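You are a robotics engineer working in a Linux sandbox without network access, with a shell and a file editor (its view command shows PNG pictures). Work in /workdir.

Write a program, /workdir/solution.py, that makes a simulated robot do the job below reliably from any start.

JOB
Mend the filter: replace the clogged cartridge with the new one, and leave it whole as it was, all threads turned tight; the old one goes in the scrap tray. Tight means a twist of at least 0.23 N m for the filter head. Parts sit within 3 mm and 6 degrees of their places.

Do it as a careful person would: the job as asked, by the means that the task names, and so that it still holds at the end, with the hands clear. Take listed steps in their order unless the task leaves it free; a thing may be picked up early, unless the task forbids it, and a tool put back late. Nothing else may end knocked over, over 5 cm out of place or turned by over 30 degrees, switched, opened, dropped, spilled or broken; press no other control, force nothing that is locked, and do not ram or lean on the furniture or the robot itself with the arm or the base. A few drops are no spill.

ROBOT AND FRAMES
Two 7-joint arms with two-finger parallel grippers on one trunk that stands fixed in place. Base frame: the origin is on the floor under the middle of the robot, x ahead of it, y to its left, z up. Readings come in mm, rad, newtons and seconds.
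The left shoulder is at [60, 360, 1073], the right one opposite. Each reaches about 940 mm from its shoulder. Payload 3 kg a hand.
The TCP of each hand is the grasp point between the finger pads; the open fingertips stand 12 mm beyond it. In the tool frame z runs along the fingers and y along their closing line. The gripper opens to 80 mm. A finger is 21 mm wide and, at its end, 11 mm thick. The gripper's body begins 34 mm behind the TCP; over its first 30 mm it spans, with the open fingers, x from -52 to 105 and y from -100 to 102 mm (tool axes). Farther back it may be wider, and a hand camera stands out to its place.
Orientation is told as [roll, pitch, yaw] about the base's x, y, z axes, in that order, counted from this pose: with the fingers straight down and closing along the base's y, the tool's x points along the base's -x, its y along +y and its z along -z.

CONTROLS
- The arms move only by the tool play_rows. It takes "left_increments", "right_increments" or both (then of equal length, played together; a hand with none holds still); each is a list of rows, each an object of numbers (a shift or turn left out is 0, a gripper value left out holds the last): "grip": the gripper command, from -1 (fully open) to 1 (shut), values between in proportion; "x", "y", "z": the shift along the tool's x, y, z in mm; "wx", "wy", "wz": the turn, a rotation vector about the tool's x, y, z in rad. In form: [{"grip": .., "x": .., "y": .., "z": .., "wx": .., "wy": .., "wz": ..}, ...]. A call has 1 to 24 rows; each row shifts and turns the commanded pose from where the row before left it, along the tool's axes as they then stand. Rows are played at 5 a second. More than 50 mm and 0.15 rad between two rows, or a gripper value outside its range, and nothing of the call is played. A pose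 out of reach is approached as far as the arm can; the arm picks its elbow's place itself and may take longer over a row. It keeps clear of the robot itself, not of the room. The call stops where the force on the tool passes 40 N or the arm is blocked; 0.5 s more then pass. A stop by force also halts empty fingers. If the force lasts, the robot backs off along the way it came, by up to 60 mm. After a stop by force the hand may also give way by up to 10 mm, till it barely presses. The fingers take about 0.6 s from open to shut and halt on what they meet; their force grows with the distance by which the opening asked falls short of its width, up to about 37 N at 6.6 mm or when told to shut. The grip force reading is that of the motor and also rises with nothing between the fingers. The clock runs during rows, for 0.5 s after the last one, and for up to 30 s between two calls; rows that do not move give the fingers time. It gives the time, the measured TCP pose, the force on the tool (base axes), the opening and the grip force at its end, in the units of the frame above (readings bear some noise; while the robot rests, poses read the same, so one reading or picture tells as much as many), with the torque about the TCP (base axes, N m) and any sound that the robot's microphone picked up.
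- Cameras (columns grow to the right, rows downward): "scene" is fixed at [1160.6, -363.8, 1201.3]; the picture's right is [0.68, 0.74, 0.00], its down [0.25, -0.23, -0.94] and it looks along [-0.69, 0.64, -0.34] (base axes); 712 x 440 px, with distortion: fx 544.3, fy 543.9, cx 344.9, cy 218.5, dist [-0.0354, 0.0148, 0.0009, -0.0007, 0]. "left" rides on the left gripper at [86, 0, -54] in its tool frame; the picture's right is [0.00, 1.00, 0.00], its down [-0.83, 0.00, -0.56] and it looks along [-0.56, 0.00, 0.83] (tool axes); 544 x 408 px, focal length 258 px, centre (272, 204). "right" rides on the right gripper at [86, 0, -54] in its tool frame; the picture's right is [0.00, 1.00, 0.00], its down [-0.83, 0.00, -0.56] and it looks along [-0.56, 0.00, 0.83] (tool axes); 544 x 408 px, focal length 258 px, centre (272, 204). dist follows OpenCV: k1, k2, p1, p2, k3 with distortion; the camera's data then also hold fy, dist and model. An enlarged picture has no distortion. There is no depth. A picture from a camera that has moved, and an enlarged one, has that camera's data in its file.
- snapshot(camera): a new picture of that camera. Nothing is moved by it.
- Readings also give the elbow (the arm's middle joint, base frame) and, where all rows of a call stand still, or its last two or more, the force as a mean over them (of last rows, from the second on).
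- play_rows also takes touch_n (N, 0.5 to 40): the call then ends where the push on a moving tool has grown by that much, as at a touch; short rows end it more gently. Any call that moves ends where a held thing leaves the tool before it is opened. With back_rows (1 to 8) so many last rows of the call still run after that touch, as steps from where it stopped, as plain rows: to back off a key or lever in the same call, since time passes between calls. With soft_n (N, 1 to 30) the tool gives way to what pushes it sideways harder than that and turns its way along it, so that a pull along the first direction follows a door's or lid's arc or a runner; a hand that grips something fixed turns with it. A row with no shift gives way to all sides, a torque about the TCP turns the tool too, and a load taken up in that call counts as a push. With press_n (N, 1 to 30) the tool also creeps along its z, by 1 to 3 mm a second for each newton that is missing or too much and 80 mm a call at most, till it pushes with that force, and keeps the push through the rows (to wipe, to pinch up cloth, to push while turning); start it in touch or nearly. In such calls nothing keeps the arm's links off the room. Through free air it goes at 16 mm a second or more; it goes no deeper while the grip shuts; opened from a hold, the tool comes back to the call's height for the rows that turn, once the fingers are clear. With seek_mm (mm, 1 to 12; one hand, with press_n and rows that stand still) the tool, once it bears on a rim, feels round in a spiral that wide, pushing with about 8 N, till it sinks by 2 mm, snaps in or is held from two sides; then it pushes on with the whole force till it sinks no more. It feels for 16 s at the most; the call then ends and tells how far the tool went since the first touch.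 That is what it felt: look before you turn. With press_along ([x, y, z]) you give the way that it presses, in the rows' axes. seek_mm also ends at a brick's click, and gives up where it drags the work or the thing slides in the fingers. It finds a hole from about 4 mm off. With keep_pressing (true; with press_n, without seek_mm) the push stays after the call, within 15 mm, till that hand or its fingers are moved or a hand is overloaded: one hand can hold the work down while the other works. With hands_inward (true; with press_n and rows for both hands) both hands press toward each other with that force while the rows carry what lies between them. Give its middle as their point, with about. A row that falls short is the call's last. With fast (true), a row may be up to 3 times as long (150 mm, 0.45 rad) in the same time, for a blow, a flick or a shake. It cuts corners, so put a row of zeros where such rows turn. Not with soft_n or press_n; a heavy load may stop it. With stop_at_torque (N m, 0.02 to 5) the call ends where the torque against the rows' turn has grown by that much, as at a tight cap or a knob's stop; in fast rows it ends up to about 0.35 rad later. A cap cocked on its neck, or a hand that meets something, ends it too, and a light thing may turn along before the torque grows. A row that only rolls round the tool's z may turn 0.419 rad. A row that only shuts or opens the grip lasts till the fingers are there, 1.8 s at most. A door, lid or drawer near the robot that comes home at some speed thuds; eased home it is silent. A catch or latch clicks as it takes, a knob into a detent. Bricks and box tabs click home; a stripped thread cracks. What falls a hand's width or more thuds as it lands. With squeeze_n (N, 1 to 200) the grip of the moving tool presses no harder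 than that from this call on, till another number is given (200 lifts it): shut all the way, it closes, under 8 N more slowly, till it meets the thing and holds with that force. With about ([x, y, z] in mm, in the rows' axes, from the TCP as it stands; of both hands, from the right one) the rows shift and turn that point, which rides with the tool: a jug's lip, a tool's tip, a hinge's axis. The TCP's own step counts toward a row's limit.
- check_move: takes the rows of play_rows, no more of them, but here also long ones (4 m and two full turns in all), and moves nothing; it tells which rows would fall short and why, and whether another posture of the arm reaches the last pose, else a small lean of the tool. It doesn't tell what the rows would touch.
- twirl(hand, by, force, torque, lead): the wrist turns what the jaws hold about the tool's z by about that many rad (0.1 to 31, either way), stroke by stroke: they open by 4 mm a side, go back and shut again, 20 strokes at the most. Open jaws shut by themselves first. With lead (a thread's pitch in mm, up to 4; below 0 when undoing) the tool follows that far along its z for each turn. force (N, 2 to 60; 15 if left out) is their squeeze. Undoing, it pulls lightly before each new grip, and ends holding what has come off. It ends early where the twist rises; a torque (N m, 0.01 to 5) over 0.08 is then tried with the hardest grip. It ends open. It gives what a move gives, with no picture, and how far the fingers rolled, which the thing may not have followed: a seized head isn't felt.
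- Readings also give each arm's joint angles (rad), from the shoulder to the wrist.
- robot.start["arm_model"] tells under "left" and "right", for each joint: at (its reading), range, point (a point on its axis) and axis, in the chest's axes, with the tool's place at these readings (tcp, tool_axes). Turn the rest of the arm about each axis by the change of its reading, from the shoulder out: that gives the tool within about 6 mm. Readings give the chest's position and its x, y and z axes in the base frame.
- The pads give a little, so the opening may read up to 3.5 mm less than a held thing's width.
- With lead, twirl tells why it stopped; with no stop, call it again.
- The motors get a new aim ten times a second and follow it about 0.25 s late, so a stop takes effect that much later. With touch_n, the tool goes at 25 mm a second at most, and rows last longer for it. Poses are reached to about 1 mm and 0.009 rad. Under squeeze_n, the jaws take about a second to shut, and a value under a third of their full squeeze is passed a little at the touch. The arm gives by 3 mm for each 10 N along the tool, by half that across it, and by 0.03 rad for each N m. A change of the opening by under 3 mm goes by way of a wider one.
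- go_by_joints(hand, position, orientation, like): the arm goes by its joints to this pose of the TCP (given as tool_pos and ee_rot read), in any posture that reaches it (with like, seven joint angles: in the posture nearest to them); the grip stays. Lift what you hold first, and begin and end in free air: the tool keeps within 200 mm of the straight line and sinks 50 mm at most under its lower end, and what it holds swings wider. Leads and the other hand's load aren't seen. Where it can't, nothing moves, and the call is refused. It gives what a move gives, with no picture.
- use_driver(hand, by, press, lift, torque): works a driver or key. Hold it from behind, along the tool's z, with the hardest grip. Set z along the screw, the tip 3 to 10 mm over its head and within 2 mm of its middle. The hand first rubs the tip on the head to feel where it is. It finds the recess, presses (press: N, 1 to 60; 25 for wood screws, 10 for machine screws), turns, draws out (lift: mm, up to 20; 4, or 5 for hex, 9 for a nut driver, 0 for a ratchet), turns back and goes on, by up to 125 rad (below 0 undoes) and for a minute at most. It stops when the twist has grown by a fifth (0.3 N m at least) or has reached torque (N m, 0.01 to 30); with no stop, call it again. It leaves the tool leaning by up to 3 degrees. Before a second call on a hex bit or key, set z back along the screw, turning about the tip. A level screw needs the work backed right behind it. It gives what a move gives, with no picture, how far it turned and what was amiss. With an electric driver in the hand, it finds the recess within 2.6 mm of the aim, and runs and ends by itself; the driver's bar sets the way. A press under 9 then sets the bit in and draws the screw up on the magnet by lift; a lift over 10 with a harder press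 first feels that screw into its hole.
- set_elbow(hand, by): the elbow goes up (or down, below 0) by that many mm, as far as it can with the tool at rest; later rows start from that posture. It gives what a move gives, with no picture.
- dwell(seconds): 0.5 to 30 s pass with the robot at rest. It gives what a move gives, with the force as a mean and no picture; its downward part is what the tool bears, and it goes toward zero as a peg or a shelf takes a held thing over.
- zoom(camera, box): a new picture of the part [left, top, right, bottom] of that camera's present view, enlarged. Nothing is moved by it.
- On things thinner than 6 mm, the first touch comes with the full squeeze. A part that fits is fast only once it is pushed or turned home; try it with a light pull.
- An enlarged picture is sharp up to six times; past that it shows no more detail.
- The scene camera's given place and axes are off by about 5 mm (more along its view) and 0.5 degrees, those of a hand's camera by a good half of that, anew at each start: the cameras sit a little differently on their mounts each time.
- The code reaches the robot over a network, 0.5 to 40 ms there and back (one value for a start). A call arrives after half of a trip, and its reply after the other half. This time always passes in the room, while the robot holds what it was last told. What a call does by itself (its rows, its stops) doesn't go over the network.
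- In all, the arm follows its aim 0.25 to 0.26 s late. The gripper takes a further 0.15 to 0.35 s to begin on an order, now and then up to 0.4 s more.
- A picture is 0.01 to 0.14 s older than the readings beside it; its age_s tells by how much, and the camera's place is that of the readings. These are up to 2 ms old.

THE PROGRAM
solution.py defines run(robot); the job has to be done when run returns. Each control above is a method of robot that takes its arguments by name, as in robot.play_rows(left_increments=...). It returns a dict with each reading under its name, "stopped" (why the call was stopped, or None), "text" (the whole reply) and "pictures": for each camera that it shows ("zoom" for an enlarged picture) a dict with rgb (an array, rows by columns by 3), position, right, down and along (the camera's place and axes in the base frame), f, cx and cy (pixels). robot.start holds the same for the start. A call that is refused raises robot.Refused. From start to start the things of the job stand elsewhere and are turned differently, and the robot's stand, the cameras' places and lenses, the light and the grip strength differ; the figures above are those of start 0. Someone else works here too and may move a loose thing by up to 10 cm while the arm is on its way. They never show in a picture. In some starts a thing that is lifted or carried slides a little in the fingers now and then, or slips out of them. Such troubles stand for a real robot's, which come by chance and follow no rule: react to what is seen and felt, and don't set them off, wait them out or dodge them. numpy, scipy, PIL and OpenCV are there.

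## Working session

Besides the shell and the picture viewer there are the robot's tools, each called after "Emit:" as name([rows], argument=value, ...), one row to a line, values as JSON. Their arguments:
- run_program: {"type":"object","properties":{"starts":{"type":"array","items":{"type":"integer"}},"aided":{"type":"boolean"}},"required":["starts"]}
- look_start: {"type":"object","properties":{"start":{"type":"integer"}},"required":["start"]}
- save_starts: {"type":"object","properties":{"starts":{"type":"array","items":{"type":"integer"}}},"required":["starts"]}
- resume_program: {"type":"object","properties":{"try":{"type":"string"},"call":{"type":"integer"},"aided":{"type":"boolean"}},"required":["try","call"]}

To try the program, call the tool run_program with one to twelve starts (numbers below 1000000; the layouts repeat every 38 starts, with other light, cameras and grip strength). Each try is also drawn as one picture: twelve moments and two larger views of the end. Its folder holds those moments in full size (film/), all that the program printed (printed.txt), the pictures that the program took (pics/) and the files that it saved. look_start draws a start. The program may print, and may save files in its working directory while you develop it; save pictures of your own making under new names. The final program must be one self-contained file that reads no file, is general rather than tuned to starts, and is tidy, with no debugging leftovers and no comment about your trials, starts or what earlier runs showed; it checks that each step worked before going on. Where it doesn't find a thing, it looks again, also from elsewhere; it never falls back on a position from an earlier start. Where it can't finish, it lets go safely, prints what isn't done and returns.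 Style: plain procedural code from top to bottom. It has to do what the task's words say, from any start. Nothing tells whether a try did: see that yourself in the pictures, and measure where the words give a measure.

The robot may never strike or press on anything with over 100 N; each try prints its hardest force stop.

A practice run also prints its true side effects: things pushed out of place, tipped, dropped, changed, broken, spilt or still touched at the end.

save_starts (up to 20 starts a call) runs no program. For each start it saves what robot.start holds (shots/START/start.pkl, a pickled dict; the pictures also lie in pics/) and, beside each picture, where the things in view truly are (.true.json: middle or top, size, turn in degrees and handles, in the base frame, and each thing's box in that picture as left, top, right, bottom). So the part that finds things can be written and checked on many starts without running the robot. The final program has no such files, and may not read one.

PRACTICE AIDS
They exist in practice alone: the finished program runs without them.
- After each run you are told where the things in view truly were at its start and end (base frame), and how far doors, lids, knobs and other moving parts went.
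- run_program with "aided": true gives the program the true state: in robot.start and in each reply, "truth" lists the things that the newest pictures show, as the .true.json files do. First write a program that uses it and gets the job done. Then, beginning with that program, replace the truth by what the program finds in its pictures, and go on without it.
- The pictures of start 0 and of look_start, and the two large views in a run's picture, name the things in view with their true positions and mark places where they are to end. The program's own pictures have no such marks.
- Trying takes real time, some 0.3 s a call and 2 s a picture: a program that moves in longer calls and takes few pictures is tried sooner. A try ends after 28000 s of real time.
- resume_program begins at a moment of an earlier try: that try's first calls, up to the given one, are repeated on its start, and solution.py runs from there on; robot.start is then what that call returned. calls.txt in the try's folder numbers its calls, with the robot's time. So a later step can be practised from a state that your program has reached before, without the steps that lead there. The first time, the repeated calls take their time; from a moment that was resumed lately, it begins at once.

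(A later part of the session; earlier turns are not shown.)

```bash
cd /workdir && cat src/find.py; cat src/dev.py
```

```text
# ---------------------------------------------------------------- finding things

def picture(st, camera):
    return prepare(st["robot"].snapshot(camera=camera)["pictures"][camera], camera)


def look_from(st, hand, p, height, swing):
    """A picture from above p, or from as near there as the arm reaches."""
    p, R = at(p, st["counter"] + height), attitude(easy_yaw(st, hand, p) + swing * SIDE[hand])
    while stretch(st, hand, p, R) > REACH - 8:
        p -= 5 * level(azimuth(p - shoulder(st, hand)))
    use(st, hand)
    fly(st, hand, p, R)
    return picture(st, hand)


def sample(st, view, image, points):
    """The image's values where the view shows these points; not a number outside it."""
    pixels, _ = project(view, points, st["mount"][view["name"]])
    return map_coordinates(image, pixels.T[::-1], order=1, cval=np.nan)


def nearest_hand(st, p, hands):
    return min(hands, key=lambda hand: apart(p, shoulder(st, hand)))


def floor_under(st, name, p):
    """The height of what a part at p stands on."""
    things = st["things"]
    if name in ("old", "new") and "bowl" in things and apart(p, things["bowl"][0]) < 15:
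        return st["counter"] + BOWL_FLOOR
    in_tray = name != "tray" and (abs((p - things["tray"][0]) @ things["tray"][1])[:2] < [60, 40]).all()
    return st["counter"] + TRAY_FLOOR * in_tray


def body_side(st, views, name, p, R, tipped):
    """The axes of a fallen part with this pipe: its body lies where the counter's plain top isn't seen."""
    body = rings([(z, radius) for z in range(-22, -STANDS[name], -6) for radius in (9, 18, 26)], 16)
    marks = [np.minimum(np.hypot(*np.gradient(view["hsv"][..., 2])) * 25, 1) + colour_mask(view, "bowl") * (name == "filter")
             for view in views]
    options = [R @ turn([angle, 0, 0]) for angle in np.arange(0, 2 * np.pi, 0.03)]
    return max(options, key=lambda Q: -10 * abs(tilt(Q) - tipped) + sum(
        np.nan_to_num(sample(st, view, mark, p + body @ Q.T)).mean() for view, mark in zip(views, marks)))


def sighting(st, views, name, span):
    """The part's pose where it was last seen, or else within span of there; None if it isn't seen.

    That a part rests in another way than it did is believed only from two views. Among other
    things, or where a closer look has missed it, more of its outline must show.
    """
    last_p, last_R = st["things"][name]
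    found = [(0, None, None, None)]

    def consider(rest, p, R, trust):
        look, height, attitudes, slack, lean, certain = rest
        p, R, share = fit(st, views, look, at(p, floor_under(st, name, p) + height), R, [10, 10, slack, lean, lean, 0.2])
        among_clutter = not trust and st["bare"] is not None and apart(st["bare"], p).min() > 45
        doubt = 0.17 * among_clutter + 0.1 * sum(apart(place, p) < 45 for place in st["missed"])
        found.append((share + trust - certain - doubt, p, R, tilt(attitudes[0])))

    same = min(RESTS[name], key=lambda rest: abs(st["counter"] + rest[1] - last_p[2])
               + 50 * abs(tilt(rest[2][0]) - tilt(last_R)) + 30 * abs(abs(rest[2][0][2, 0]) - abs(last_R[2, 0])))
    consider(same, last_p, upright(azimuth(last_R[:, 0])) if tilt(same[2][0]) < 0.1 else last_R, 0.15)
    if span and found[-1][0] < 0.15:
        for rest in RESTS[name] if len(views) > 1 else [same]:
            for _, p, R in guesses(st, views, rest[0], [st["counter"] + rest[1]], rest[2], last_p, span):
                consider(rest, p, R, 0)
    _, p, R, tipped = max(found, key=lambda entry: entry[0])
    if p is None:
        return None
    if name in ("filter", "head") and tipped > 1:
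        return p, body_side(st, views, name, p, R, tipped)
    spin = azimuth((R.T @ last_R)[:, 0])
    return p, R @ upright(spin if name in ("bowl", "old", "new") else np.pi * round(spin / np.pi))


def locate(st, views, name, span=130):
    """Bring the part's pose up to date from these views. True if it was found."""
    found = sighting(st, views, name, span)
    if found:
        st["things"][name] = found
    return bool(found)


def in_sight(st):
    """The parts that are neither held nor hidden under the head."""
    hidden = ["bowl", *contents(st, "bowl")] if capped(st) else []
    return [name for name in st["things"] if name not in hidden and name not in st["held"]]


def notice_moves(st, views, names):
    """Check that these parts are still where they were, and follow any that has been moved."""
    for name in names:
        if not any(sighting(st, [view], name, 0) for view in views):
            for view in views:
                found = sighting(st, [view], name, 130)
                if found and apart(found[0], st["things"][name][0]) > 15:
                    st["things"][name] = found
                    break


def find(st, name):
    """Look at the part from above; if it isn't there, look from other sides and all along the counter."""
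    last = st["things"][name][0]
    places = [(last, 215, 160), (last, 290, 300)] + [(np.array([st["edge"] + 70, y, 0]), 330, 600) for y in (0, -300, 300)]
    for number, (place, height, span) in enumerate(places):
        hand, views = nearest_hand(st, place, st["calibrated"]), []
        for swing in (0.78, -0.8) if number % 2 == 0 else (-1.6, 2.0):
            views.append(look_from(st, hand, place, height, swing))
            if locate(st, views, name, span * (len(views) - 1)):
                return views
    raise Lost(f"the {TITLES[name]} is nowhere to be seen")


def first_sight(st):
    """Roughly where the counter's top and the three things are."""
    views = [prepare(shot, camera) for camera, shot in st["robot"].start["pictures"].items()]
    for y in (250, 50, -150, None):
        middle, span = np.array([750, 0, 0]), 500
        trays = guesses(st, views, "tray", np.arange(600, 1000, 15), ANY_YAW[::3], middle, span)
        counter = trays[0][1][2] - STANDS["tray"] if trays else 0
        bowls = guesses(st, views, "bowl", counter + np.arange(9, 70, 10), [upright(0)], middle, span)
        news = guesses(st, views, "new", counter + np.arange(20, 81, 10), [upright(0)], middle, span)
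        if trays and bowls and news:
            st["counter"] = np.median([counter, bowls[0][1][2] - STANDS["bowl"], news[0][1][2] - STANDS["new"]])
            for name, found in (("tray", trays), ("filter", bowls), ("new", news)):
                st["things"][name] = at(found[0][1], st["counter"] + STANDS[name]), found[0][2]
            return
        if y is not None:
            hand = "left" if y > 100 else "right"
            move(st, hand, np.array([480, y + 150 * SIDE[hand], 1200]), attitude(0))
            views += [picture(st, hand), picture(st, "scene")]
    raise Trouble("the filter, the new cartridge and the scrap tray can't all be seen")


def feel_counter(st, hand):
    """Touch the top of the filter's pipe with shut fingers, to learn the counter's height."""
    p = st["things"]["filter"][0] + 24 * UP
    yaw = azimuth(p - shoulder(st, hand))
    lean = next((lean for lean in np.arange(0, 0.8, 0.1) if stretch(st, hand, p, attitude(yaw, lean)) < REACH), 0.8)
    fly(st, hand, p + 50 * UP, attitude(yaw, lean))
    jaws(st, hand, 0)
    touched = move(st, hand, p - 20 * UP, attitude(yaw, lean), 2, touch_n=4)
    top = pose(st, hand)[0][2] - 12 - 5 * lean
    rise(st, hand, 50)
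    jaws(st, hand, 80)
    if not touched:
        raise Trouble("the filter isn't felt where it was seen")
    st["counter"] = top - 12 - STANDS["filter"]


def calibrate(st, hand):
    """Look at the filter's pipe from three sides, to learn how this hand's camera sits."""
    for _ in range(5):
        st["mount"][hand] = np.zeros(6)
        middle = st["things"]["filter"][0]
        views = [look_from(st, hand, middle, TRAVEL_HEIGHT, swing) for swing in (2.1, 0, -2.1)]
        found = guesses(st, views, "pipe", middle[2] + np.arange(-30, 31, 6), ANY_YAW, middle, 140)
        if not found:
            break
        p, R, share = fit(st, views, "pipe", *found[0][1:], [10, 10, 10, 0.005, 0.005, 0.2], calibrate=True)
        yaw = azimuth(st["things"]["filter"][1][:, 0])
        st["things"]["filter"] = p, upright(yaw + wrap(azimuth(R[:, 0]) - yaw, np.pi))
        if share < 0.58 or apart(p, middle) > 40:
            continue
        if not st["calibrated"]:
            st["counter"] = p[2] - STANDS["filter"]
            feel_counter(st, hand)
        p, R, share = fit(st, views, "pipe", at(p, st["counter"] + STANDS["filter"]), st["things"]["filter"][1],
                          [10, 10, 0.2, 0.005, 0.005, 0.2], calibrate=True)
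        if share > 0.58:
            st["things"]["filter"] = p, R
            st["calibrated"].append(hand)
            return views
    raise Trouble("the filter's head can't be made out")


def front_edge(st, view, p):
    """Where the pale counter begins, seen from above it near p."""
    xs = np.arange(p[0] - 330, p[0] + 40)
    points = np.array([(x, p[1] + y, st["counter"]) for y in range(-120, 121, 15) for x in xs])
    value = sample(st, view, view["hsv"][..., 2], points).reshape(-1, len(xs))
    sharp, broad = (np.median(np.nan_to_num(np.roll(value, -k, 1) - np.roll(value, k, 1))[:, 12:-12], 0) for k in (2, 12))
    if (sharp + broad).max() < 0.3:
        raise Trouble("the counter's edge can't be made out")
    return xs[12:-12][(sharp + broad).argmax()]


def side_end(st, hand):
    """Where the counter ends on this hand's side, if that is within reach."""
    view, side = prepare(st["robot"].start["pictures"][hand], hand), SIDE[hand]
    ys = side * np.arange(max(side * p[1] for p, _ in st["things"].values()), 640, 2)
    points = np.array([(st["edge"] + x, y, st["counter"]) for x in range(15, 250, 10) for y in ys])
    value = sample(st, view, view["hsv"][..., 2], points).reshape(-1, len(ys))
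    low, middle = np.percentile(np.nan_to_num(value[:, :-6] - value[:, 6:]), [30, 50], axis=0)
    return next(iter(ys[6:][(low > 0.08) & (middle > 0.15)]), ys[-1])


def bare_places(st, views):
    """Places on the counter with nothing round them but parts of the job."""
    xs, ys = st["edge"] + np.arange(10, 450, 10), np.arange(-600, 601, 10)
    cells = np.array([(x, y, st["counter"]) for x in xs for y in ys])
    colours = [[sample(st, view, view["hsv"][..., k], cells) for k in (1, 2)] for view in views]
    bare = np.any([(saturation < 0.2) & (value > 0.55) for saturation, value in colours], 0)
    bare = (bare | (clearance(cells, obstacles(st, [])[1:]) < 25)) & (inland(st, cells) > 0)
    return cells[binary_erosion(bare.reshape(len(xs), -1), np.ones((7, 7)), border_value=1).ravel()]


def survey(st):
    """Learn the counter and where everything stands on it."""
    if not st["calibrated"]:
        first_sight(st)
        for hand in SIDE:
            st["out"] = hand
            park(st)
        st["views"] = calibrate(st, nearest_hand(st, st["things"]["filter"][0], SIDE))
    hand, place = st["calibrated"][0], st["things"]["filter"][0] - [25, 0, 0]
    for _ in range(2):
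        st["views"].append(look_from(st, hand, place, 280, -0.8))
        st["edge"] = front_edge(st, st["views"][-1], place)
        place = np.array([st["edge"] + 50, np.clip(place[1], -80, 80), 0])
    st["views"] += find(st, "new") + find(st, "tray")
    park(st)
    scene = picture(st, "scene")
    fit(st, [scene], "tray", *st["things"]["tray"], np.full(6, 1e-3), calibrate=True)
    st["ends"] = side_end(st, "right"), side_end(st, "left")
    st["bare"] = bare_places(st, st["views"] + [scene])


# ======== development wrapper (not part of the final program)
import sys, time, pickle, traceback, functools
NAMES = {'filter bowl': 'bowl', 'filter head': 'head', 'clogged cartridge': 'old', 'new cartridge': 'new', 'scrap tray': 'tray'}
DEV = dict(T={}, log=[], depth=0, st=None)
np.set_printoptions(precision=1, suppress=True, linewidth=200)
def dprint(*a):
    st = DEV['st']
    print(f"{st['now']['clock']:6.1f}" if st else '', ' ' * DEV['depth'], *a, file=DEV['f'], flush=True)
def absorb(r):
    DEV['seen'] = set()
    for t in r.get('truth') or []:
        if t['name'] in NAMES:
            k = NAMES[t['name']]; DEV['T'][k] = t; DEV['seen'].add(k)
def err(name, p, R):
    k = 'head' if name == 'filter' else name
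    if k not in DEV['T']: return f"{p}"
    t = DEV['T'][k]; c = np.array(t['centre'], float)
    e = p - (22 * R[:, 2] if k == 'head' else 0) - c
    y = f" dyaw {np.degrees(wrap(azimuth(R[:, 0]) - np.radians(t['yaw']), np.pi)):.1f}" if k in ('head', 'tray') else ''
    flag = ' <<<<' if np.linalg.norm(e) > 4 and k in DEV['seen'] else ''
    return f"{p} err {e}{y} tilt {np.degrees(tilt(R)):.0f}/{t['tilt']}{'' if k in DEV['seen'] else ' (stale)'}{flag}"
def picture(st, camera):
    r = st['robot'].snapshot(camera=camera); absorb(r); pic = r['pictures'][camera]
    DEV['log'].append(dict(camera=camera, pic=dict(pic, rgb=cv2.imencode('.jpg', np.ascontiguousarray(pic['rgb'][:, :, ::-1]), [cv2.IMWRITE_JPEG_QUALITY, 97, cv2.IMWRITE_JPEG_SAMPLING_FACTOR, cv2.IMWRITE_JPEG_SAMPLING_FACTOR_444])[1]), truth=r.get('truth'), things=dict(st['things']), held=dict(st['held']), mount=dict(st['mount']),
                           counter=st['counter'], edge=st['edge'], bare=st['bare'], caller=[f.name for f in traceback.extract_stack() if f.name not in ('inner',)][-4:-1], clock=st['now']['clock']))
    v = prepare(pic, camera); v['n'] = len(DEV['log']) - 1
    return v
def traced(fname, after=None, before=None):
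    f = globals()[fname]
    @functools.wraps(f)
    def inner(st, *a, **k):
        DEV['st'] = st; t0 = time.process_time()
        if before: dprint(fname, before(st, *a, **k)); DEV['depth'] += 1
        try: r = f(st, *a, **k)
        except Exception as e:
            if not getattr(e, 'told', 0): dprint('!!', fname, repr(e)); e.told = 1
            raise
        finally:
            if before: DEV['depth'] -= 1
        if after:
            s = after(st, r, *a, **k); dt = time.process_time() - t0
            if s is not None: dprint(fname, s, f'[{dt:.0f}s]' if dt > 2.5 and not before else '')
        return r
    globals()[fname] = inner
def tool(st, h=None):
    h = h or st['out']; p, R = pose(st, h)
    return f"{h[0]} {p} yaw {heading(R):.2f} lean {np.pi - tilt(R):.2f} w {st['now'][h + '_opening']}"
_fit = fit
def fit(*a, **k):
    r = _fit(*a, **k); DEV.setdefault('shares', []).append(round(float(r[2]), 2)); return r
_sighting = sighting
def sighting(*a, **k):
    DEV['shares'] = []; return _sighting(*a, **k)
traced('locate', lambda st, r, views, name, span=130: f"#{[v.get('n') for v in views]} {name} " + (err(name, *st['things'][name]) if r else 'NOT FOUND') + f" {DEV['shares']}")
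_nm = notice_moves
def notice_moves(st, views, names):
    b = dict(st['things']); _nm(st, views, names)
    for n in names:
        if b[n] is not st['things'][n]: dprint('NOTICED', n, b[n][0], '->', err(n, *st['things'][n]))
traced('first_sight', lambda st, r: f"counter {st['counter']} " + ' | '.join(n + ' ' + err(n, *t) for n, t in st['things'].items()))
traced('calibrate', lambda st, r, hand: f"{hand} counter {st['counter']:.1f} mount {st['mount'][hand][:3]} {np.degrees(st['mount'][hand][3:])} {err('filter', *st['things']['filter'])} {DEV['shares'][-2:]}")
traced('front_edge', lambda st, r, *a: r)
traced('survey', lambda st, r: f"bare {len(st['bare'])} ends {st['ends']} scene {st['mount']['scene'][:3]}", lambda st: '')
traced('shift', None, lambda st, name, where, base=(): f"{name} {where.__name__}")
traced('choose_way', lambda st, r, name, *a: None if r else f"{name} NONE")
traced('reachable', lambda st, r, hand, poses: None if r else f"NO {hand} {[(p, round(heading(R), 2), round(np.pi - tilt(R), 2)) for p, R in poses]}")
traced('seize', lambda st, r, name, p, *a: None if st['holder'] and abs(pose(st, st['out'])[0][2] - p[2]) < 2 else f"{name} {tool(st)} dz {pose(st, st['out'])[0][2] - p[2]:.1f}")
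traced('route', lambda st, r, p, R: f"to {p} n {len(r)} z {[int(q[2] - p[2]) for q, _ in r[::3]]}")
_fs = follow_slide
def follow_slide(st, name, before, after):
    r = _fs(st, name, before, after)
    dprint(f"slide #{len(DEV['log']) - 1}", name, err(name, *st['things'][name]), before[2], after[2], after[0] - before[0], np.degrees(Rotation.from_matrix(after[1] @ before[1].T).as_rotvec()), 'SLID' * r)
    return r
_release = release
def release(st, by):
    if by > 40: dprint('release', tool(st), [f"{n} {st['things'][n][0]}" for n in st['held']])
    _release(st, by)
traced('clamp', lambda st, r, name: tool(st, st['holder']) + f" elbows {np.linalg.norm(np.subtract(st['now']['left_elbow'], st['now']['right_elbow'])):.0f}", lambda st, name: name)
traced('undo_thread', lambda st, r: f"{tool(st)} turned {np.degrees(head_turned(st)):.0f}", lambda st: '')
traced('tighten_thread', lambda st, r: f"{r} elbows {np.linalg.norm(np.subtract(st['now']['left_elbow'], st['now']['right_elbow'])):.0f} torque {torque(st):.2f} z {st['things']['head'][0][2]:.1f} turned {np.degrees(head_turned(st)):.1f}", lambda st: f"turned {np.degrees(head_turned(st)):.1f} z {st['things']['head'][0][2]:.1f}")
traced('twist', lambda st, r, angle, step, pitch=0, **k: None if pitch or (abs(torque(st)) < 0.1 and not r) or abs(angle) < 0.05 else f"{angle:.2f} {r} T {torque(st):.2f} turned {np.degrees(head_turned(st)):.1f} z {st['things']['head'][0][2]:.1f}")
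traced('nip_up', lambda st, r: f"{r} T {torque(st):.2f} turned {np.degrees(head_turned(st)):.1f}")
traced('look_over', None, lambda st: '')
traced('let_go', None, lambda st: '')
_play = play
def play(st, hand, rows, **o):
    try: r = _play(st, hand, rows, **o)
    finally:
        n = st['now']; tot = {k: round(sum(x.get(k, 0) for x in rows), 2) for k in ('x', 'y', 'z', 'wz', 'grip')}
        print(n['clock'], hand, len(rows), {k: v for k, v in tot.items() if v}, o or '', *[f"| {h[0]} {n[h+'_tool_pos']} {n[h+'_ee_rot'][2]} F{n.get(h+'_mean force', n[h+'_force'])} M{n[h+'_moment']} w{n[h+'_opening']} e{np.array(n[h+'_elbow']).round()} q7 {n[h+'_joint angles'][6]}" for h in SIDE if h == hand or st['holder']], (n['stopped'] or '')[:90], file=DEV['v'], flush=True)
    snd = [l for l in st['now']['text'].split('\n') if 'sound' in l or 'heard' in l]
    if snd: dprint('SOUND', snd)
    if r and 'as was asked' not in st['now']['stopped']: dprint('STOP', st['now']['stopped'][:120])
    if 'seek_mm' in o: dprint('seek', tool(st), f"turned {np.degrees(head_turned(st)):.1f}")
    return r
_run = run
_adv = advance
def advance(st):
    if st['now']['clock'] > 1700: raise SystemError('too long')
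    try: return _adv(st)
    except Trouble as e:
        if st['out']:
            v = picture(st, 'scene'); picture(st, st['out']); c = np.clip(project(v, pose(st, st['out'])[0][None], np.zeros(6))[0][0], [111, 81], [600, 358])
            dprint('AT', tool(st), f"#{v['n']}", ' | '.join(f"{k} {t['centre']} y{t['yaw']} t{t['tilt']}" for k, t in DEV['T'].items()))
            try: st['robot'].zoom(camera='scene', box=[int(c[0] - 110), int(c[1] - 80), int(c[0] + 110), int(c[1] + 80)])
            except Exception: pass
        raise
def run(robot):
    DEV['f'] = open('out.txt', 'w'); DEV['v'] = open('verbose.txt', 'w'); absorb(robot.start)
    try: _run(robot)
    except Exception:
        traceback.print_exc(file=DEV['f']); print('CRASH', traceback.format_exc()[-300:])
    finally:
        dprint('END cpu', round(time.process_time()), 'pics', len(DEV['log']), ' | '.join(f"{k} {t['centre']} y{t['yaw']} t{t['tilt']}" for k, t in DEV['T'].items()))
        pickle.dump(DEV['log'], open('log.pkl', 'wb'))
```

```bash
cd /workdir && cat src/plan.py
```

```text
# ---------------------------------------------------------------- planning

def hand_balls(opening):
    """The fingers with their sweep, the gripper, its camera and the wrist as points in the tool's frame."""
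    half = opening / 2
    tips = block((-10.5, 10.5), (half - 11, half + 11), (-7, 12), 11)
    boxes = [((-10.5, 10.5), (half, half + 26), (-34, -12)),
             ((-30, 30), (0, 104), (-36, -36)), ((-33, 33), (0, 104), (-85, -50)), ((-52, -30), (0, 16), (-80, -46)),
             ((30, 80), (0, 0), (-95, -66)), ((-52, 52), (0, 95), (-130, -102)), ((-55, 55), (0, 50), (-260, -160))]
    camera = [93, 0, -64] + block((-13, 13), (0, 14), (-13, 13), 14) @ turn([0, 0.6, 0])
    points = np.vstack([tips, camera] + [block(*box, 26) for box in boxes])
    return np.pad(np.vstack([points, points[points[:, 1] > 0] * [1, -1, 1]]), ((0, 0), (0, 1)))


HAND = {opening: hand_balls(opening) for opening in (40, 56, 62, 80)}
PALM = HAND[80][HAND[80][:, 2] < -34]
HOLD = attitude(0, np.pi / 2 - 0.14)
BEHIND = np.array([66.0, 0, 0])
EVERY_YAW = np.arange(16) * np.pi / 8
LEANS = (0, 0.25, 0.5, 0.65, 0.79, 0.94, -0.25, -0.5, -0.79, -0.94)


def placed(balls, p, R):
    balls = np.asarray(balls, float)
    return np.c_[p + balls[:, :3] @ R.T, balls[:, 3]]


def obstacles(st, skip):
    """The counter, as one huge ball, and all parts but these."""
    counter = [[st["edge"] + 1e6, 0, st["counter"] - 1e6, 1e6]]
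    return np.vstack([counter] + [placed(BALLS[name], *st["things"][name]) for name in st["things"] if name not in skip])


def gaps(moving, fixed):
    """How far each moving ball is beside each fixed one, and how far above it."""
    radii = moving[:, 3:] + fixed[:, 3]
    return cdist(moving[:, :2], fixed[:, :2]) - radii, moving[:, 2:3] - fixed[:, 2] - radii


def room(moving, fixed):
    return np.maximum(*gaps(moving, fixed)).min()


def clearance(places, fixed):
    return (cdist(places[:, :2], fixed[:, :2]) - fixed[:, 3]).min(1)


def from_the_ends(st, places):
    return np.minimum(places[..., 1] - st["ends"][0], st["ends"][1] - places[..., 1])


def inland(st, places):
    """How far these places are from where the counter ends, in front or at a side."""
    return np.minimum(places[..., 0] - st["edge"], from_the_ends(st, places))


def standing(st, name):
    return tilt(st["things"][name][1]) < 0.35


def contents(st, name):
    """The cartridges that stand in this part."""
    things = st["things"]
    return [other for other in ("old", "new") if name == "bowl" and name in things and other in things
            and standing(st, other) and apart(things[other][0], things["bowl"][0]) < 12]


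def capped(st):
    """Whether the head sits on the bowl, not screwed tight."""
    return "head" in st["things"] and "head" not in st["held"] and st["things"]["head"][0][2] > st["counter"] + 110


def binned(st):
    if "old" not in st["things"]:
        return False
    (p, R), cartridge = st["things"]["tray"], placed(CARTRIDGE, *st["things"]["old"])
    return (abs((cartridge[:, :3] - p) @ R) < [52, 32, 80]).all()


def strain(st, hand, p, R, opening, fixed):
    """What speaks against this pose of the tool; infinite where it can't be taken."""
    lean = np.pi - tilt(R)
    if lean > 1.5 or abs(R[2, 1]) > 0.3:
        return np.inf
    wrist, outward = wrist_turn(st, hand, p, R), R[:, 2] @ level(azimuth(p - shoulder(st, hand)))
    if abs(wrist) > (WRIST_RANGE if lean < 0.95 else 2) or outward > apart(p, shoulder(st, hand)) / 1000:
        return np.inf
    low_wrist = p - 207 * R[:, 2]
    if lean > 0.95 and inland(st, low_wrist) > 50 and apart(st["bare"], low_wrist).min() > 10:
        return np.inf
    far = max(stretch(st, hand, p + z * UP, R) for z in (0, 70))
    gap = room(placed(HAND[opening], p, R), fixed) if far < REACH else 0
    if gap < 3:
        return np.inf
    return (3 * max(0, 16 - gap) + 25 * lean + 10 * (1 - outward) + 0.3 * max(0, far - 675)
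            + 2 * abs(wrist - 0.78 * SIDE[hand]) + 15 * max(0, abs(wrist) - 2))


def clears_palm(name, q, Q):
    """Whether the gripper's body stays off the part, with the tool at this pose in the part's frame."""
    palm, balls = placed(PALM, q, Q), np.array(BALLS[name])
    return (np.maximum(cdist(palm[:, :2], balls[:, :2]), abs(palm[:, 2:3] - balls[:, 2])) > balls[:, 3] + 2).all()


def ways_to_take(name, R):
    """The ways to take a part with these axes.

    Each is a cost, the tool's place from the part's middle, its axes, the opening to come with and the width held.
    """
    if tilt(R) > 0.35:
        places, opening, width = FALLEN[name]
        holds = [(3 * k, z * R[:, 2] + 4 * UP, opening, width) for k, z in enumerate(places)]
        if name == "head" and abs(R[2, 0]) < 0.12:
            holds.append((0, 4 * R[:, 2] + 5 * UP, 80, 68))
        if name == "head" and abs(R[2, 0]) > 0.9:
            holds.append((0, 9 * R[:, 2], 40, 24))
        ways = [(cost, q, attitude(yaw, lean), opening, width) for cost, q, opening, width in holds
                for yaw in azimuth(R[:, 2]) + np.array([0, np.pi]) for lean in LEANS]
        return [way for way in ways if clears_palm(name, R.T @ way[1], R.T @ way[2])]
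    if name in ("filter", "head"):
        yaws = azimuth(R[:, 0]) + np.arange(4) * np.pi / 2
        holds = [(0, 2.3, yaw, 40, 24) for yaw in yaws[::2]] + [(25, 2, yaw, 80, 68) for yaw in yaws[1::2]]
    else:
        holds = [(0, 36, yaw, 80, 53) if name == "bowl" else (0, 39, yaw, 62, 41.5) for yaw in EVERY_YAW]
    return [(cost, z * UP, attitude(yaw, lean), opening, width)
            for cost, z, yaw, opening, width in holds for lean in (LEANS[:1] if name == "bowl" else LEANS)]


def best_goal(st, hand, tool, part, opening, goals, fixed):
    """The cheapest goal for a part that the tool holds so: its cost and the tool's pose there."""
    best = np.inf, None, None
    for cost, p, R in goals:
        if cost < best[0]:
            spin = R @ part[1].T
            q, Q = p + spin @ (tool[0] - part[0]), spin @ tool[1]
            cost += strain(st, hand, q, Q, opening, fixed) + 0.02 * apart(q, tool[0]) + 3 * abs(3 - np.trace(spin)) ** 0.5
            best = min(best, (cost, q, Q), key=lambda option: option[0])
    return best


def reachable(st, hand, poses):
    """Ask the arm whether it can come down to each of these poses in turn."""
    course, high = [pose(st, hand)], st["counter"] + 150
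    for p, R in poses:
        course += path(st, hand, course[-1], [at(p, max(high, p[2]))], R, 1000, 1.0)[1:] + [(p, R)]
    return "every row is in reach" in st["robot"].check_move(**{hand + "_increments": rows_along(course)})["text"]


def choose_way(st, name, goals, base):
    """The hand and the way to take the part that suit both where it is and one of the goals; or None."""
    p, R = st["things"][name]
    load = [name, *contents(st, name)]
    ends = [R, R @ turn([np.pi, 0, 0])] if name in ("old", "new") and not standing(st, name) else [R]
    here = obstacles(st, load + (["bowl"] if name in contents(st, "bowl") else []))
    there = obstacles(st, load + base)
    options = []
    for hand, R in product(st["calibrated"] if standing(st, name) else SIDE, ends):
        for cost, q, Q, opening, width in ways_to_take(name, R):
            tool = p + q, Q
            cost += strain(st, hand, *tool, opening, here) + 5 * (hand != st["out"])
            cost += 80 * sum(apart(place, tool[0]) < 25 and np.trace(axes.T @ Q) > 2.96 for place, axes in st["balked"])
            if cost < np.inf:
                more, *end = best_goal(st, hand, tool, (p, R), opening, goals, there)
                options.append((cost + more, hand, R, (q, Q, opening, width), [tool, end]))
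    for cost, hand, R, way, poses in sorted(options, key=lambda option: option[0])[:8]:
        if cost < np.inf:
            use(st, hand)
            if reachable(st, hand, poses):
                st["things"][name] = p, R
                return way
    return None


def route(st, p, R):
    """Poses that carry the held part low over the counter, round or over the rest, to above this pose.

    Near the edge, a part that is high up moves straight in or out, so that it could only fall inward.
    """
    hand, start = st["out"], pose(st, st["out"])
    moving = np.vstack([HAND[st["opening"]]] + [placed(BALLS[name], *st["held"][name]) for name in st["held"]])
    fixed = obstacles(st, st["held"])
    margin = 25 if set(st["held"]) <= {"old", "new"} else 15
    detours = st["bare"][(inland(st, st["bare"]) > 45) & (st["bare"][:, 0] < st["edge"] + 260)][::17]
    detours = detours[apart(detours, start[0]) + apart(detours, p) < apart(start[0], p) + 220]
    ways = [[]] + [[detour] for detour in detours]
    courses = [[([*way, p], R)] for way in ways]
    if "bowl" in st["things"] and apart(st["things"]["bowl"][0], start[0]) < 20:
        courses += [[([start[0] + BEHIND], start[1]), ([*way, p], R)] for way in ways]
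    elif "bowl" in st["things"] and apart(st["things"]["bowl"][0], p) < 20:
        courses += [[([*way, p + BEHIND], R), ([p], R)] for way in ways]
    options = []
    for course in courses:
        poses = [(at(start[0], p[2]), start[1])]
        for corners, Q in course:
            poses += path(st, hand, poses[-1], [at(corner, p[2]) for corner in corners], Q, 14)[1:]
        places = np.array([q for q, _ in poses])
        unknown = cdist(places[:, :2], st["bare"][:, :2]).min(1) > 25
        lifts, lowest = [], []
        for (q, Q), doubt in zip(poses, unknown):
            beside, above = gaps(placed(moving, q, Q), fixed)
            lowest.append(15 - above[:, 0].min())
            above[:, 0] += margin - 17 - 50 * doubt
            lifts.append((margin - above[beside < 14]).max())
        lifts = maximum_filter1d(lifts, 3)
        poses = [(q + lift * UP, Q) for (q, Q), lift in zip(poses, lifts)]
        along_edge = abs(np.gradient(places[:, 1])) / 7 * (places[:, 0] < st["edge"] + 110)
        cost = np.sum(10 + (lifts - lowest) * (1 + along_edge) + np.maximum(0, 60 - inland(st, places)))
        cost += 0.5 * apart(places[1:], places[:-1]).sum()
        options.append((cost + sum(5 * max(0, stretch(st, hand, *tool) - REACH) for tool in poses), poses))
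    return min(options, key=lambda option: option[0])[1]


def turners(st, p):
    """The hands that can turn the head at p while the other holds the bowl, each with a cost."""
    if not 39 < p[0] - st["edge"] < 55:
        return []
    fixed = obstacles(st, ["filter", "head", "bowl", *contents(st, "bowl")])[1:]
    gap = min(room(placed(HAND[80], at(p, st["counter"] + 44), HOLD), fixed),
              room(placed(BALLS["filter"], at(p, st["counter"] + STANDS["filter"]), upright(0)), fixed))
    far = {hand: stretch(st, hand, at(p, st["counter"] + 180), attitude(0)) for hand in SIDE}
    behind = room(placed(HEAD, at(p + BEHIND, st["counter"] + STANDS["head"]), upright(0)), fixed)
    cost = 3 * max(0, 30 - gap) + 0.5 * max(0, 20 - behind) + 2 * max(0, max(far.values()) - 680)
    cost += 0.4 * max(0, 300 - from_the_ends(st, p))
    return sorted((cost + 0.15 * abs(p[1] - 40 * SIDE[hand]), hand)
                  for hand in SIDE if gap > 4 and far[hand] < REACH + 4 and -205 < p[1] * SIDE[hand] < 105)


# Goals for a part are lists of a cost, a place and axes.

def at_the_edge(st, name):
    places = [np.array([st["edge"] + 47, y, st["counter"] + STANDS[name]]) for y in range(-190, 191, 10)]
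    places = [(turners(st, p)[0][0] + 0.1 * apart(p, st["things"][name][0]), p) for p in places
              if turners(st, p) and apart(st["bare"], p).min() < 10]
    yaw = azimuth(st["things"][name][1][:, 0])
    return [(cost, p, upright(yaw + more)) for cost, p in sorted(places, key=lambda place: place[0])[:8]
            for more in EVERY_YAW[::2]]


def open_places(st, name):
    """A few bare places near the part, clear of the other things and of their ways, each with a cost."""
    things, load = st["things"], [name, *contents(st, name)]
    spots = st["bare"][(inland(st, st["bare"]) > 55) & (st["bare"][:, 0] < st["edge"] + 240)]
    fixed = obstacles(st, load)[1:]
    gap = clearance(spots, fixed)
    cost = 0.15 * apart(spots, things[name][0]) + np.maximum(0, (60 if standing(st, name) else 130) - gap)
    cost += 0.3 * np.maximum(0, 90 - inland(st, spots)) + 0.2 * np.maximum(0, 220 - from_the_ends(st, spots))
    hands = [st["out"]] if st["held"] else SIDE
    far = np.min([[stretch(st, hand, spot + 90 * UP, attitude(0)) for spot in spots] for hand in hands], 0)
    cost += 0.5 * np.maximum(0, far - 670) + 2 * np.maximum(0, far - REACH)
    for other in things:
        if other not in load:
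            cost += np.maximum(0, (105 if standing(st, other) else 200) - apart(spots, things[other][0]))
    if name == "head":
        behind = things["bowl"][0] + BEHIND
        ways = np.vstack([np.linspace(behind, things[end][0], 30) for end in ("tray", "new", "bowl")])
        cost += 0.6 * np.maximum(0, 66 - cdist(spots[:, :2], ways[:, :2]).min(1))
        cost += 0.5 * sum(np.maximum(0, 32 - clearance(between, fixed)) for between in np.linspace(behind, spots, 8))
    cost[gap < 40] = np.inf
    places = []
    while cost.min() < np.inf and len(places) < (8 if standing(st, name) else 32):
        places.append((cost.min(), spots[cost.argmin()]))
        cost[apart(spots, places[-1][1]) < 55] = np.inf
    return places


def out_of_the_way(st, name):
    """Standing on an open place. A fallen head may be let go a little tilted, to settle by itself."""
    R = st["things"]["bowl" if name == "head" else name][1]
    rests = [(4 * abs(wrap(yaw)) * (name == "head"), STANDS[name], upright(azimuth(R[:, 0]) + yaw)) for yaw in EVERY_YAW]
    if name == "head" and not standing(st, name):
        rests += [(80 * left, 62, upright(yaw) @ righted(st["things"][name][1], left))
                  for left in (0.3, 0.45) for yaw in EVERY_YAW]
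    return [(cost + more, spot + height * UP, axes) for cost, spot in open_places(st, name) for more, height, axes in rests]


def laid_ready(st, name):
    """Lying on an open place with its foot away from the robot, so that a hand can stand it up from there."""
    R = st["things"][name][1]
    axes = upright(-azimuth(-R[:, 2])) @ (R if name == "head" else righted(R, np.pi / 2))
    height = max(radius - z for *_, z, radius in placed(BALLS[name], 0, axes))
    return [(cost, spot + height * UP, upright(azimuth(spot - shoulder(st, nearest_hand(st, spot, SIDE))) + yaw) @ axes)
            for cost, spot in open_places(st, name) for yaw in (0, -0.4, 0.4, -0.8, 0.8)]


def in_the_tray(st, name):
    (p, R), floor = st["things"]["tray"], st["counter"] + TRAY_FLOOR
    if standing(st, name):
        return [(abs(x) / 3, at(p + x * R[:, 0], floor + STANDS[name]), upright(yaw)) for x in (0, -30, 30) for yaw in EVERY_YAW]
    axes = righted(st["things"][name][1], np.pi / 2)
    return [(0, at(p, floor + 21), upright(azimuth(R[:, 0]) - azimuth(axes[:, 2]) + flip) @ axes @ turn([end, 0, 0]))
            for flip, end in product((0, np.pi), repeat=2)]


def in_the_bowl(st, name):
    return [(0, at(st["things"]["bowl"][0], st["counter"] + BOWL_FLOOR + STANDS[name]), upright(yaw)) for yaw in EVERY_YAW]


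def on_the_bowl(st, name):
    p, R = st["things"]["bowl"]
    return [(0, at(p, st["counter"] + STANDS["filter"] + THREAD_DEPTH), upright(azimuth(R[:, 0]) - THREAD_SHORTFALL))]


def back_home(st, name):
    """Where the filter stood, or the nearest place to that with room for it."""
    p, R = st["home"]
    fixed = obstacles(st, [name])[1:]
    places = [p] + sorted(st["bare"][inland(st, st["bare"]) > 40], key=lambda place: apart(place, p))
    return [(0, next(at(q, p[2]) for q in places if room(placed(BALLS[name], at(q, p[2]), R), fixed) > 2), R)]
```

```bash
cd /workdir && ls runs | tail -14 && grep -h -A1 "'touch_n': 7" runs/033_*/verbose.txt | cut -c1-230 | head -60
```

```text
032_start73
032_start74
033_start100
033_start101
033_start109
033_start110
033_start112
033_start76
033_start80
033_start82
033_start87
033_start88
033_start92
033_start99
218.7 right 13 {'x': 0.03, 'z': -15.0} {'touch_n': 7} | l [527.1, 169.9, 824.7] -0.009 F[-1.4, 0.6, 0.0] M[0.06, -0.21, 0.03] w55.1 e[ 172.  152. 1298.] q7 -2.957 | r [530.9, 169.7, 910.2] -3.089 F[2.0, -0.2, -1.4] M[-0.1, 0.12, -
219.8 right 3 {'x': 0.22, 'y': -0.39, 'z': 0.7}  | l [527.5, 170.0, 824.6] 0.004 F[0.88, 2.3, -2.08] M[-0.15, -0.17, 0.04] w55.1 e[ 170.  150. 1296.] q7 -2.955 | r [531.7, 170.2, 910.1] -3.089 F[-0.78, -1.64, -1.18] M[-0.07, 0.19,
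--
239.2 right 13 {'x': -0.03, 'y': -0.03, 'z': -15.0} {'touch_n': 7} | l [527.3, 170.3, 825.2] -0.019 F[-0.4, -0.2, -1.7] M[0.13, 0.06, -0.03] w55.4 e[ 169.  146. 1296.] q7 -2.957 | r [531.3, 170.3, 911.7] -3.096 F[0.2, 0.3, -1.1] M
240.3 right 3 {'x': 0.1, 'y': 0.11, 'z': 0.9}  | l [527.4, 170.2, 824.7] -0.021 F[-0.14, 0.13, -3.58] M[-0.05, -0.17, 0.07] w55.4 e[ 171.  151. 1293.] q7 -2.957 | r [531.4, 170.2, 911.2] -3.096 F[-0.01, -0.31, 1.25] M[-0.03, 0.14,
--
260.4 right 13 {'x': 0.07, 'z': -15.0} {'touch_n': 7} | l [527.4, 170.4, 823.8] -0.021 F[-0.2, 0.03, -0.08] M[0.02, -0.02, 0.0] w55.4 e[ 172.  150. 1297.] q7 -2.955 | r [530.9, 170.9, 927.9] -3.086 F[-0.02, -0.02, -1.4] M[-0.02, -
261.6 left 1 {'grip': -1.0}  | l [527.5, 170.4, 823.8] -0.022 F[-0.08, 0.22, -0.08] M[-0.01, 0.01, 0.02] w80.2 e[ 172.  150. 1297.] q7 -2.955 | r [530.9, 170.9, 927.8] -3.086 F[-0.05, -0.05, -1.48] M[-0.01, 0.02, 0.0] w24.2 e[ 341
--
242.1 right 13 {'y': 0.04, 'z': -15.0} {'touch_n': 7} | l [677.4, -71.5, 826.4] 0.0 F[0.2, 1.0, -0.8] M[-0.01, -0.03, 0.02] w55.4 e[ 231.  107. 1192.] q7 -3.464 | r [679.7, -71.1, 912.7] 2.793 F[1.1, -1.0, -1.6] M[-0.01, 0.03, -0.
243.2 right 3 {'x': -0.67, 'y': -0.09, 'z': 2.9}  | l [676.6, -71.2, 825.0] 0.018 F[-0.86, 2.54, -5.36] M[-0.08, -0.05, -0.02] w55.4 e[ 231.  107. 1192.] q7 -3.459 | r [679.0, -70.9, 911.4] 2.792 F[1.1, -2.11, 2.31] M[-0.09, 0.0, 
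--
263.2 right 13 {'x': -0.09, 'y': 0.03, 'z': -15.0} {'touch_n': 7} | l [677.3, -71.1, 824.3] 0.0 F[-0.1, 0.03, -1.81] M[0.0, -0.05, -0.05] w55.4 e[ 229.  109. 1193.] q7 -3.463 | r [680.3, -71.4, 928.6] 2.782 F[-0.08, -0.06, -0.76] 
264.3 left 1 {'grip': -1.0}  | l [677.5, -71.2, 825.3] 0.0 F[0.02, -0.06, -0.47] M[-0.02, 0.0, 0.0] w80.1 e[ 229.  109. 1193.] q7 -3.463 | r [680.3, -71.4, 928.6] 2.782 F[-0.26, 0.29, -1.11] M[0.03, -0.03, 0.0] w24.1 e[ 332. -369.
--
234.8 left 13 {'y': -0.03, 'z': -15.0} {'touch_n': 7} | l [628.5, -124.8, 911.6] 0.087 F[0.7, 1.2, -2.3] M[0.03, 0.05, 0.03] w24.2 e[ 280.  181. 1236.] q7 0.817 | r [624.9, -124.8, 825.4] 0.014 F[-0.6, -0.4, -0.2] M[0.01, -0.12, -
235.9 left 3 {'x': 0.1, 'y': 0.01, 'z': 1.4}  | l [628.6, -124.7, 911.2] 0.085 F[0.38, 1.05, 0.73] M[0.06, -0.14, -0.05] w24.2 e[ 280.  178. 1234.] q7 0.815 | r [624.9, -124.7, 825.0] 0.012 F[0.09, -0.63, -3.59] M[-0.02, 0.22, 0.0
--
255.3 left 13 {'y': 0.03, 'z': -15.0} {'touch_n': 7} | l [628.1, -125.6, 928.1] 0.082 F[-0.24, 0.14, -1.06] M[0.03, 0.01, 0.01] w24.1 e[ 277.  179. 1239.] q7 0.801 | r [624.9, -124.8, 824.2] 0.016 F[0.09, -0.21, 0.39] M[-0.02, 0.0
256.5 right 1 {'grip': -1.0}  | l [628.1, -125.6, 928.0] 0.082 F[0.0, 0.09, -1.32] M[0.02, 0.01, -0.03] w24.1 e[ 277.  179. 1239.] q7 0.801 | r [624.9, -124.8, 824.1] 0.018 F[-0.1, -0.07, 0.11] M[-0.02, 0.0, 0.0] w80.3 e[ 217. -14
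--
212.2 right 13 {'x': -0.03, 'z': -15.0} {'touch_n': 7} | l [730.3, -71.0, 826.2] 0.007 F[-0.9, 0.0, -1.4] M[0.07, -0.25, 0.04] w54.7 e[ 258.  119. 1168.] q7 -3.531 | r [733.0, -71.2, 911.1] 2.756 F[0.0, 0.9, -2.7] M[-0.05, 0.14, -
213.3 right 3 {'x': -0.29, 'y': -0.2, 'z': 2.1}  | l [730.3, -70.8, 825.2] 0.023 F[-0.06, 0.84, -4.72] M[-0.12, 0.38, 0.02] w54.7 e[ 259.  117. 1165.] q7 -3.527 | r [733.0, -70.9, 910.1] 2.765 F[-0.26, -0.39, 1.38] M[0.05, -0.23, 
--
231.1 right 13 {'x': 0.03, 'y': 0.06, 'z': -15.0} {'touch_n': 7} | l [730.0, -71.3, 827.5] 0.052 F[-0.6, 0.7, -0.4] M[-0.01, -0.07, 0.01] w54.7 e[ 260.  116. 1164.] q7 -3.522 | r [732.9, -71.3, 913.5] 2.756 F[0.0, -1.1, -2.1] M[-0
232.3 right 3 {'x': -0.25, 'y': -0.88, 'z': 2.8}  | l [730.1, -70.6, 826.3] 0.047 F[0.07, 2.64, -4.67] M[-0.02, 0.11, -0.02] w54.7 e[ 260.  118. 1167.] q7 -3.52 | r [733.0, -70.4, 912.2] 2.756 F[-0.56, -2.58, 2.18] M[-0.22, -0.04,
--
252.6 right 13 {'x': 0.03, 'y': 0.06, 'z': -15.0} {'touch_n': 7} | l [729.5, -71.5, 825.0] 0.018 F[-0.3, -0.15, -2.06] M[0.02, -0.01, 0.0] w54.7 e[ 258.  120. 1165.] q7 -3.527 | r [732.3, -69.6, 928.6] 2.753 F[0.18, -0.18, -1.28] 
253.7 left 1 {'grip': -1.0}  | l [729.6, -71.5, 825.7] 0.018 F[-0.15, -0.02, -0.46] M[0.03, 0.06, -0.01] w79.4 e[ 260.  119. 1165.] q7 -3.527 | r [732.3, -69.6, 928.6] 2.753 F[-0.09, -0.11, -1.1] M[0.0, 0.01, -0.01] w23.9 e[ 343. 
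--
349.3 right 13 {'x': 0.07, 'y': 0.1, 'z': -15.0} {'touch_n': 7} | l [728.3, -71.6, 822.9] -0.04 F[-0.17, -0.25, 0.31] M[-0.01, 0.01, 0.0] w54.6 e[ 258.  116. 1164.] q7 -3.533 | r [731.0, -72.2, 928.7] 2.754 F[-0.21, -0.12, -1.62] 
350.5 left 1 {'grip': -1.0}  | l [728.4, -71.6, 823.0] -0.038 F[0.15, 0.19, -0.73] M[0.01, -0.03, -0.01] w79.5 e[ 258.  116. 1164.] q7 -3.533 | r [731.0, -72.2, 928.7] 2.754 F[0.21, 0.03, -1.35] M[-0.02, -0.02, -0.01] w24.3 e[ 346
--
227.0 right 13 {'z': -15.0} {'touch_n': 7} | l [579.4, 190.5, 824.4] 0.023 F[-0.7, 0.0, 1.0] M[0.02, -0.27, 0.04] w55.0 e[ 208.  161. 1289.] q7 -2.951 | r [581.3, 190.6, 910.4] -3.121 F[0.5, -0.3, -1.7] M[-0.1, 0.2, -0.04] w24.2 e
228.1 right 3 {'x': 0.2, 'y': -0.1, 'z': 0.3}  | l [579.4, 190.4, 824.5] 0.026 F[0.41, 0.2, -0.21] M[0.07, 0.28, -0.06] w55.0 e[ 206.  165. 1289.] q7 -2.951 | r [581.3, 190.5, 910.5] -3.121 F[-0.29, -0.41, -1.4] M[0.0, -0.19, 0.05
--
246.8 right 13 {'x': 0.1, 'y': 0.03, 'z': -15.0} {'touch_n': 7} | l [579.5, 190.5, 823.9] 0.017 F[-0.23, -0.29, 0.53] M[0.0, 0.06, -0.01] w55.0 e[ 205.  160. 1286.] q7 -2.951 | r [580.7, 190.4, 926.5] -3.115 F[0.23, -0.13, -1.14] 
247.9 left 1 {'grip': -1.0}  | l [579.5, 190.5, 823.9] 0.015 F[0.04, -0.16, -0.06] M[-0.01, 0.0, -0.02] w79.9 e[ 205.  160. 1286.] q7 -2.951 | r [580.9, 191.6, 927.1] -3.115 F[-0.04, -0.17, -1.2] M[-0.01, -0.02, 0.04] w23.9 e[ 332
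--
239.2 right 13 {'y': -0.03, 'z': -15.0} {'touch_n': 7} | l [628.8, 128.7, 824.9] -0.01 F[-1.0, 1.3, 0.1] M[0.0, 0.0, 0.05] w55.4 e[ 214.  148. 1265.] q7 -3.054 | r [632.0, 128.7, 911.0] 3.06 F[0.0, 0.0, -2.0] M[-0.14, 0.01, -0.02]
240.3 right 3 {'x': -0.26, 'y': -0.68, 'z': 1.0}  | l [628.8, 129.3, 824.1] 0.004 F[0.28, 2.48, -0.18] M[-0.01, 0.0, 0.04] w55.4 e[ 218.  142. 1265.] q7 -3.051 | r [632.2, 129.5, 910.1] 3.058 F[-0.41, -2.28, 0.33] M[-0.16, -0.02, 
--
262.2 right 13 {'x': -0.07, 'y': 0.03, 'z': -15.0} {'touch_n': 7} | l [628.5, 128.8, 823.6] -0.019 F[-0.48, -0.48, 0.13] M[0.02, 0.0, 0.06] w55.4 e[ 216.  145. 1261.] q7 -3.054 | r [631.5, 129.8, 927.8] 3.058 F[0.05, 0.13, -1.21] 
263.3 left 1 {'grip': -1.0}  | l [628.6, 128.8, 823.6] -0.019 F[-0.11, -0.13, -0.13] M[0.01, 0.02, 0.01] w79.8 e[ 216.  145. 1261.] q7 -3.054 | r [631.5, 129.8, 927.8] 3.058 F[-0.08, 0.18, -1.27] M[-0.01, 0.01, 0.01] w24.1 e[ 322.
--
257.1 right 13 {'x': -0.06, 'y': 0.03, 'z': -15.0} {'touch_n': 7} | l [527.7, -91.3, 825.7] -0.024 F[0.8, 0.7, 1.0] M[-0.07, 0.14, -0.04] w54.9 e[ 157.  100. 1249.] q7 -3.438 | r [529.9, -90.8, 910.8] 2.869 F[-0.8, -0.4, -2.2] M[0
258.2 right 3 {'x': -0.68, 'y': -0.23, 'z': 1.4}  | l [527.5, -90.8, 825.0] -0.005 F[0.1, 1.31, -4.76] M[0.0, -0.39, 0.03] w54.9 e[ 157.  101. 1248.] q7 -3.435 | r [529.6, -90.1, 909.8] 2.868 F[-0.3, -1.4, 1.51] M[-0.13, 0.26, -0.
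--
278.6 right 13 {'x': 0.07, 'z': -15.0} {'touch_n': 7} | l [525.2, -91.9, 824.4] -0.009 F[-1.4, -0.5, -2.7] M[-0.03, -0.03, -0.03] w54.9 e[ 155.  100. 1247.] q7 -3.431 | r [529.8, -92.1, 910.6] 2.871 F[1.5, -0.3, -0.2] M[-0.04, 0.0
279.7 right 3 {'x': 0.32, 'y': -0.71, 'z': 0.1}  | l [525.1, -91.7, 824.8] -0.005 F[-1.81, 1.65, -1.35] M[0.03, 0.06, -0.01] w54.9 e[ 157.  103. 1246.] q7 -3.431 | r [529.8, -92.0, 911.0] 2.864 F[1.84, -1.62, -1.46] M[-0.08, -0.21
--
301.7 right 13 {'x': -0.03, 'y': 0.13, 'z': -15.0} {'touch_n': 7} | l [525.3, -91.9, 824.3] -0.018 F[-0.47, -0.22, -0.06] M[0.03, 0.04, 0.01] w54.9 e[ 154.   99. 1248.] q7 -3.433 | r [528.3, -91.0, 928.8] 2.862 F[0.16, 0.12, -0.97
302.8 left 1 {'grip': -1.0}  | l [525.3, -92.0, 824.3] -0.018 F[-0.07, -0.42, -0.17] M[-0.02, -0.04, 0.01] w80.1 e[ 154.   99. 1248.] q7 -3.433 | r [528.3, -90.9, 928.7] 2.864 F[0.01, 0.25, -1.4] M[0.01, -0.01, -0.02] w23.8 e[ 239
--
220.2 right 13 {'x': 0.04, 'y': -0.06, 'z': -15.0} {'touch_n': 7} | l [580.3, 189.9, 824.6] -0.016 F[0.6, -0.5, -1.4] M[0.08, 0.18, 0.02] w54.8 e[ 207.  165. 1290.] q7 -2.962 | r [583.1, 190.0, 910.3] -3.121 F[-1.3, 0.8, -2.2] M[-
221.3 right 3 {'x': -0.91, 'y': 0.48, 'z': 0.7}  | l [580.5, 190.0, 824.0] -0.014 F[0.94, 0.32, -3.58] M[-0.06, -0.25, 0.04] w54.9 e[ 207.  164. 1289.] q7 -2.962 | r [583.2, 189.9, 909.5] -3.121 F[-0.62, 0.03, 0.47] M[0.01, 0.25, 
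--
238.4 right 13 {'x': 0.07, 'z': -15.0} {'touch_n': 7} | l [579.5, 189.2, 824.9] -0.033 F[-0.5, 1.0, -2.3] M[-0.01, -0.01, 0.03] w54.9 e[ 206.  164. 1288.] q7 -2.964 | r [583.8, 189.4, 911.7] -3.112 F[0.6, -1.8, -2.0] M[-0.03, -0.0
239.5 right 3 {'y': -0.3, 'z': 0.7}  | l [579.0, 189.9, 824.8] -0.037 F[-2.09, 1.66, -1.88] M[-0.06, -0.14, 0.0] w54.9 e[ 207.  164. 1289.] q7 -2.964 | r [583.2, 189.7, 911.9] -3.112 F[2.24, -1.62, -1.06] M[-0.15, -0.11, 0.01] w23
--
```

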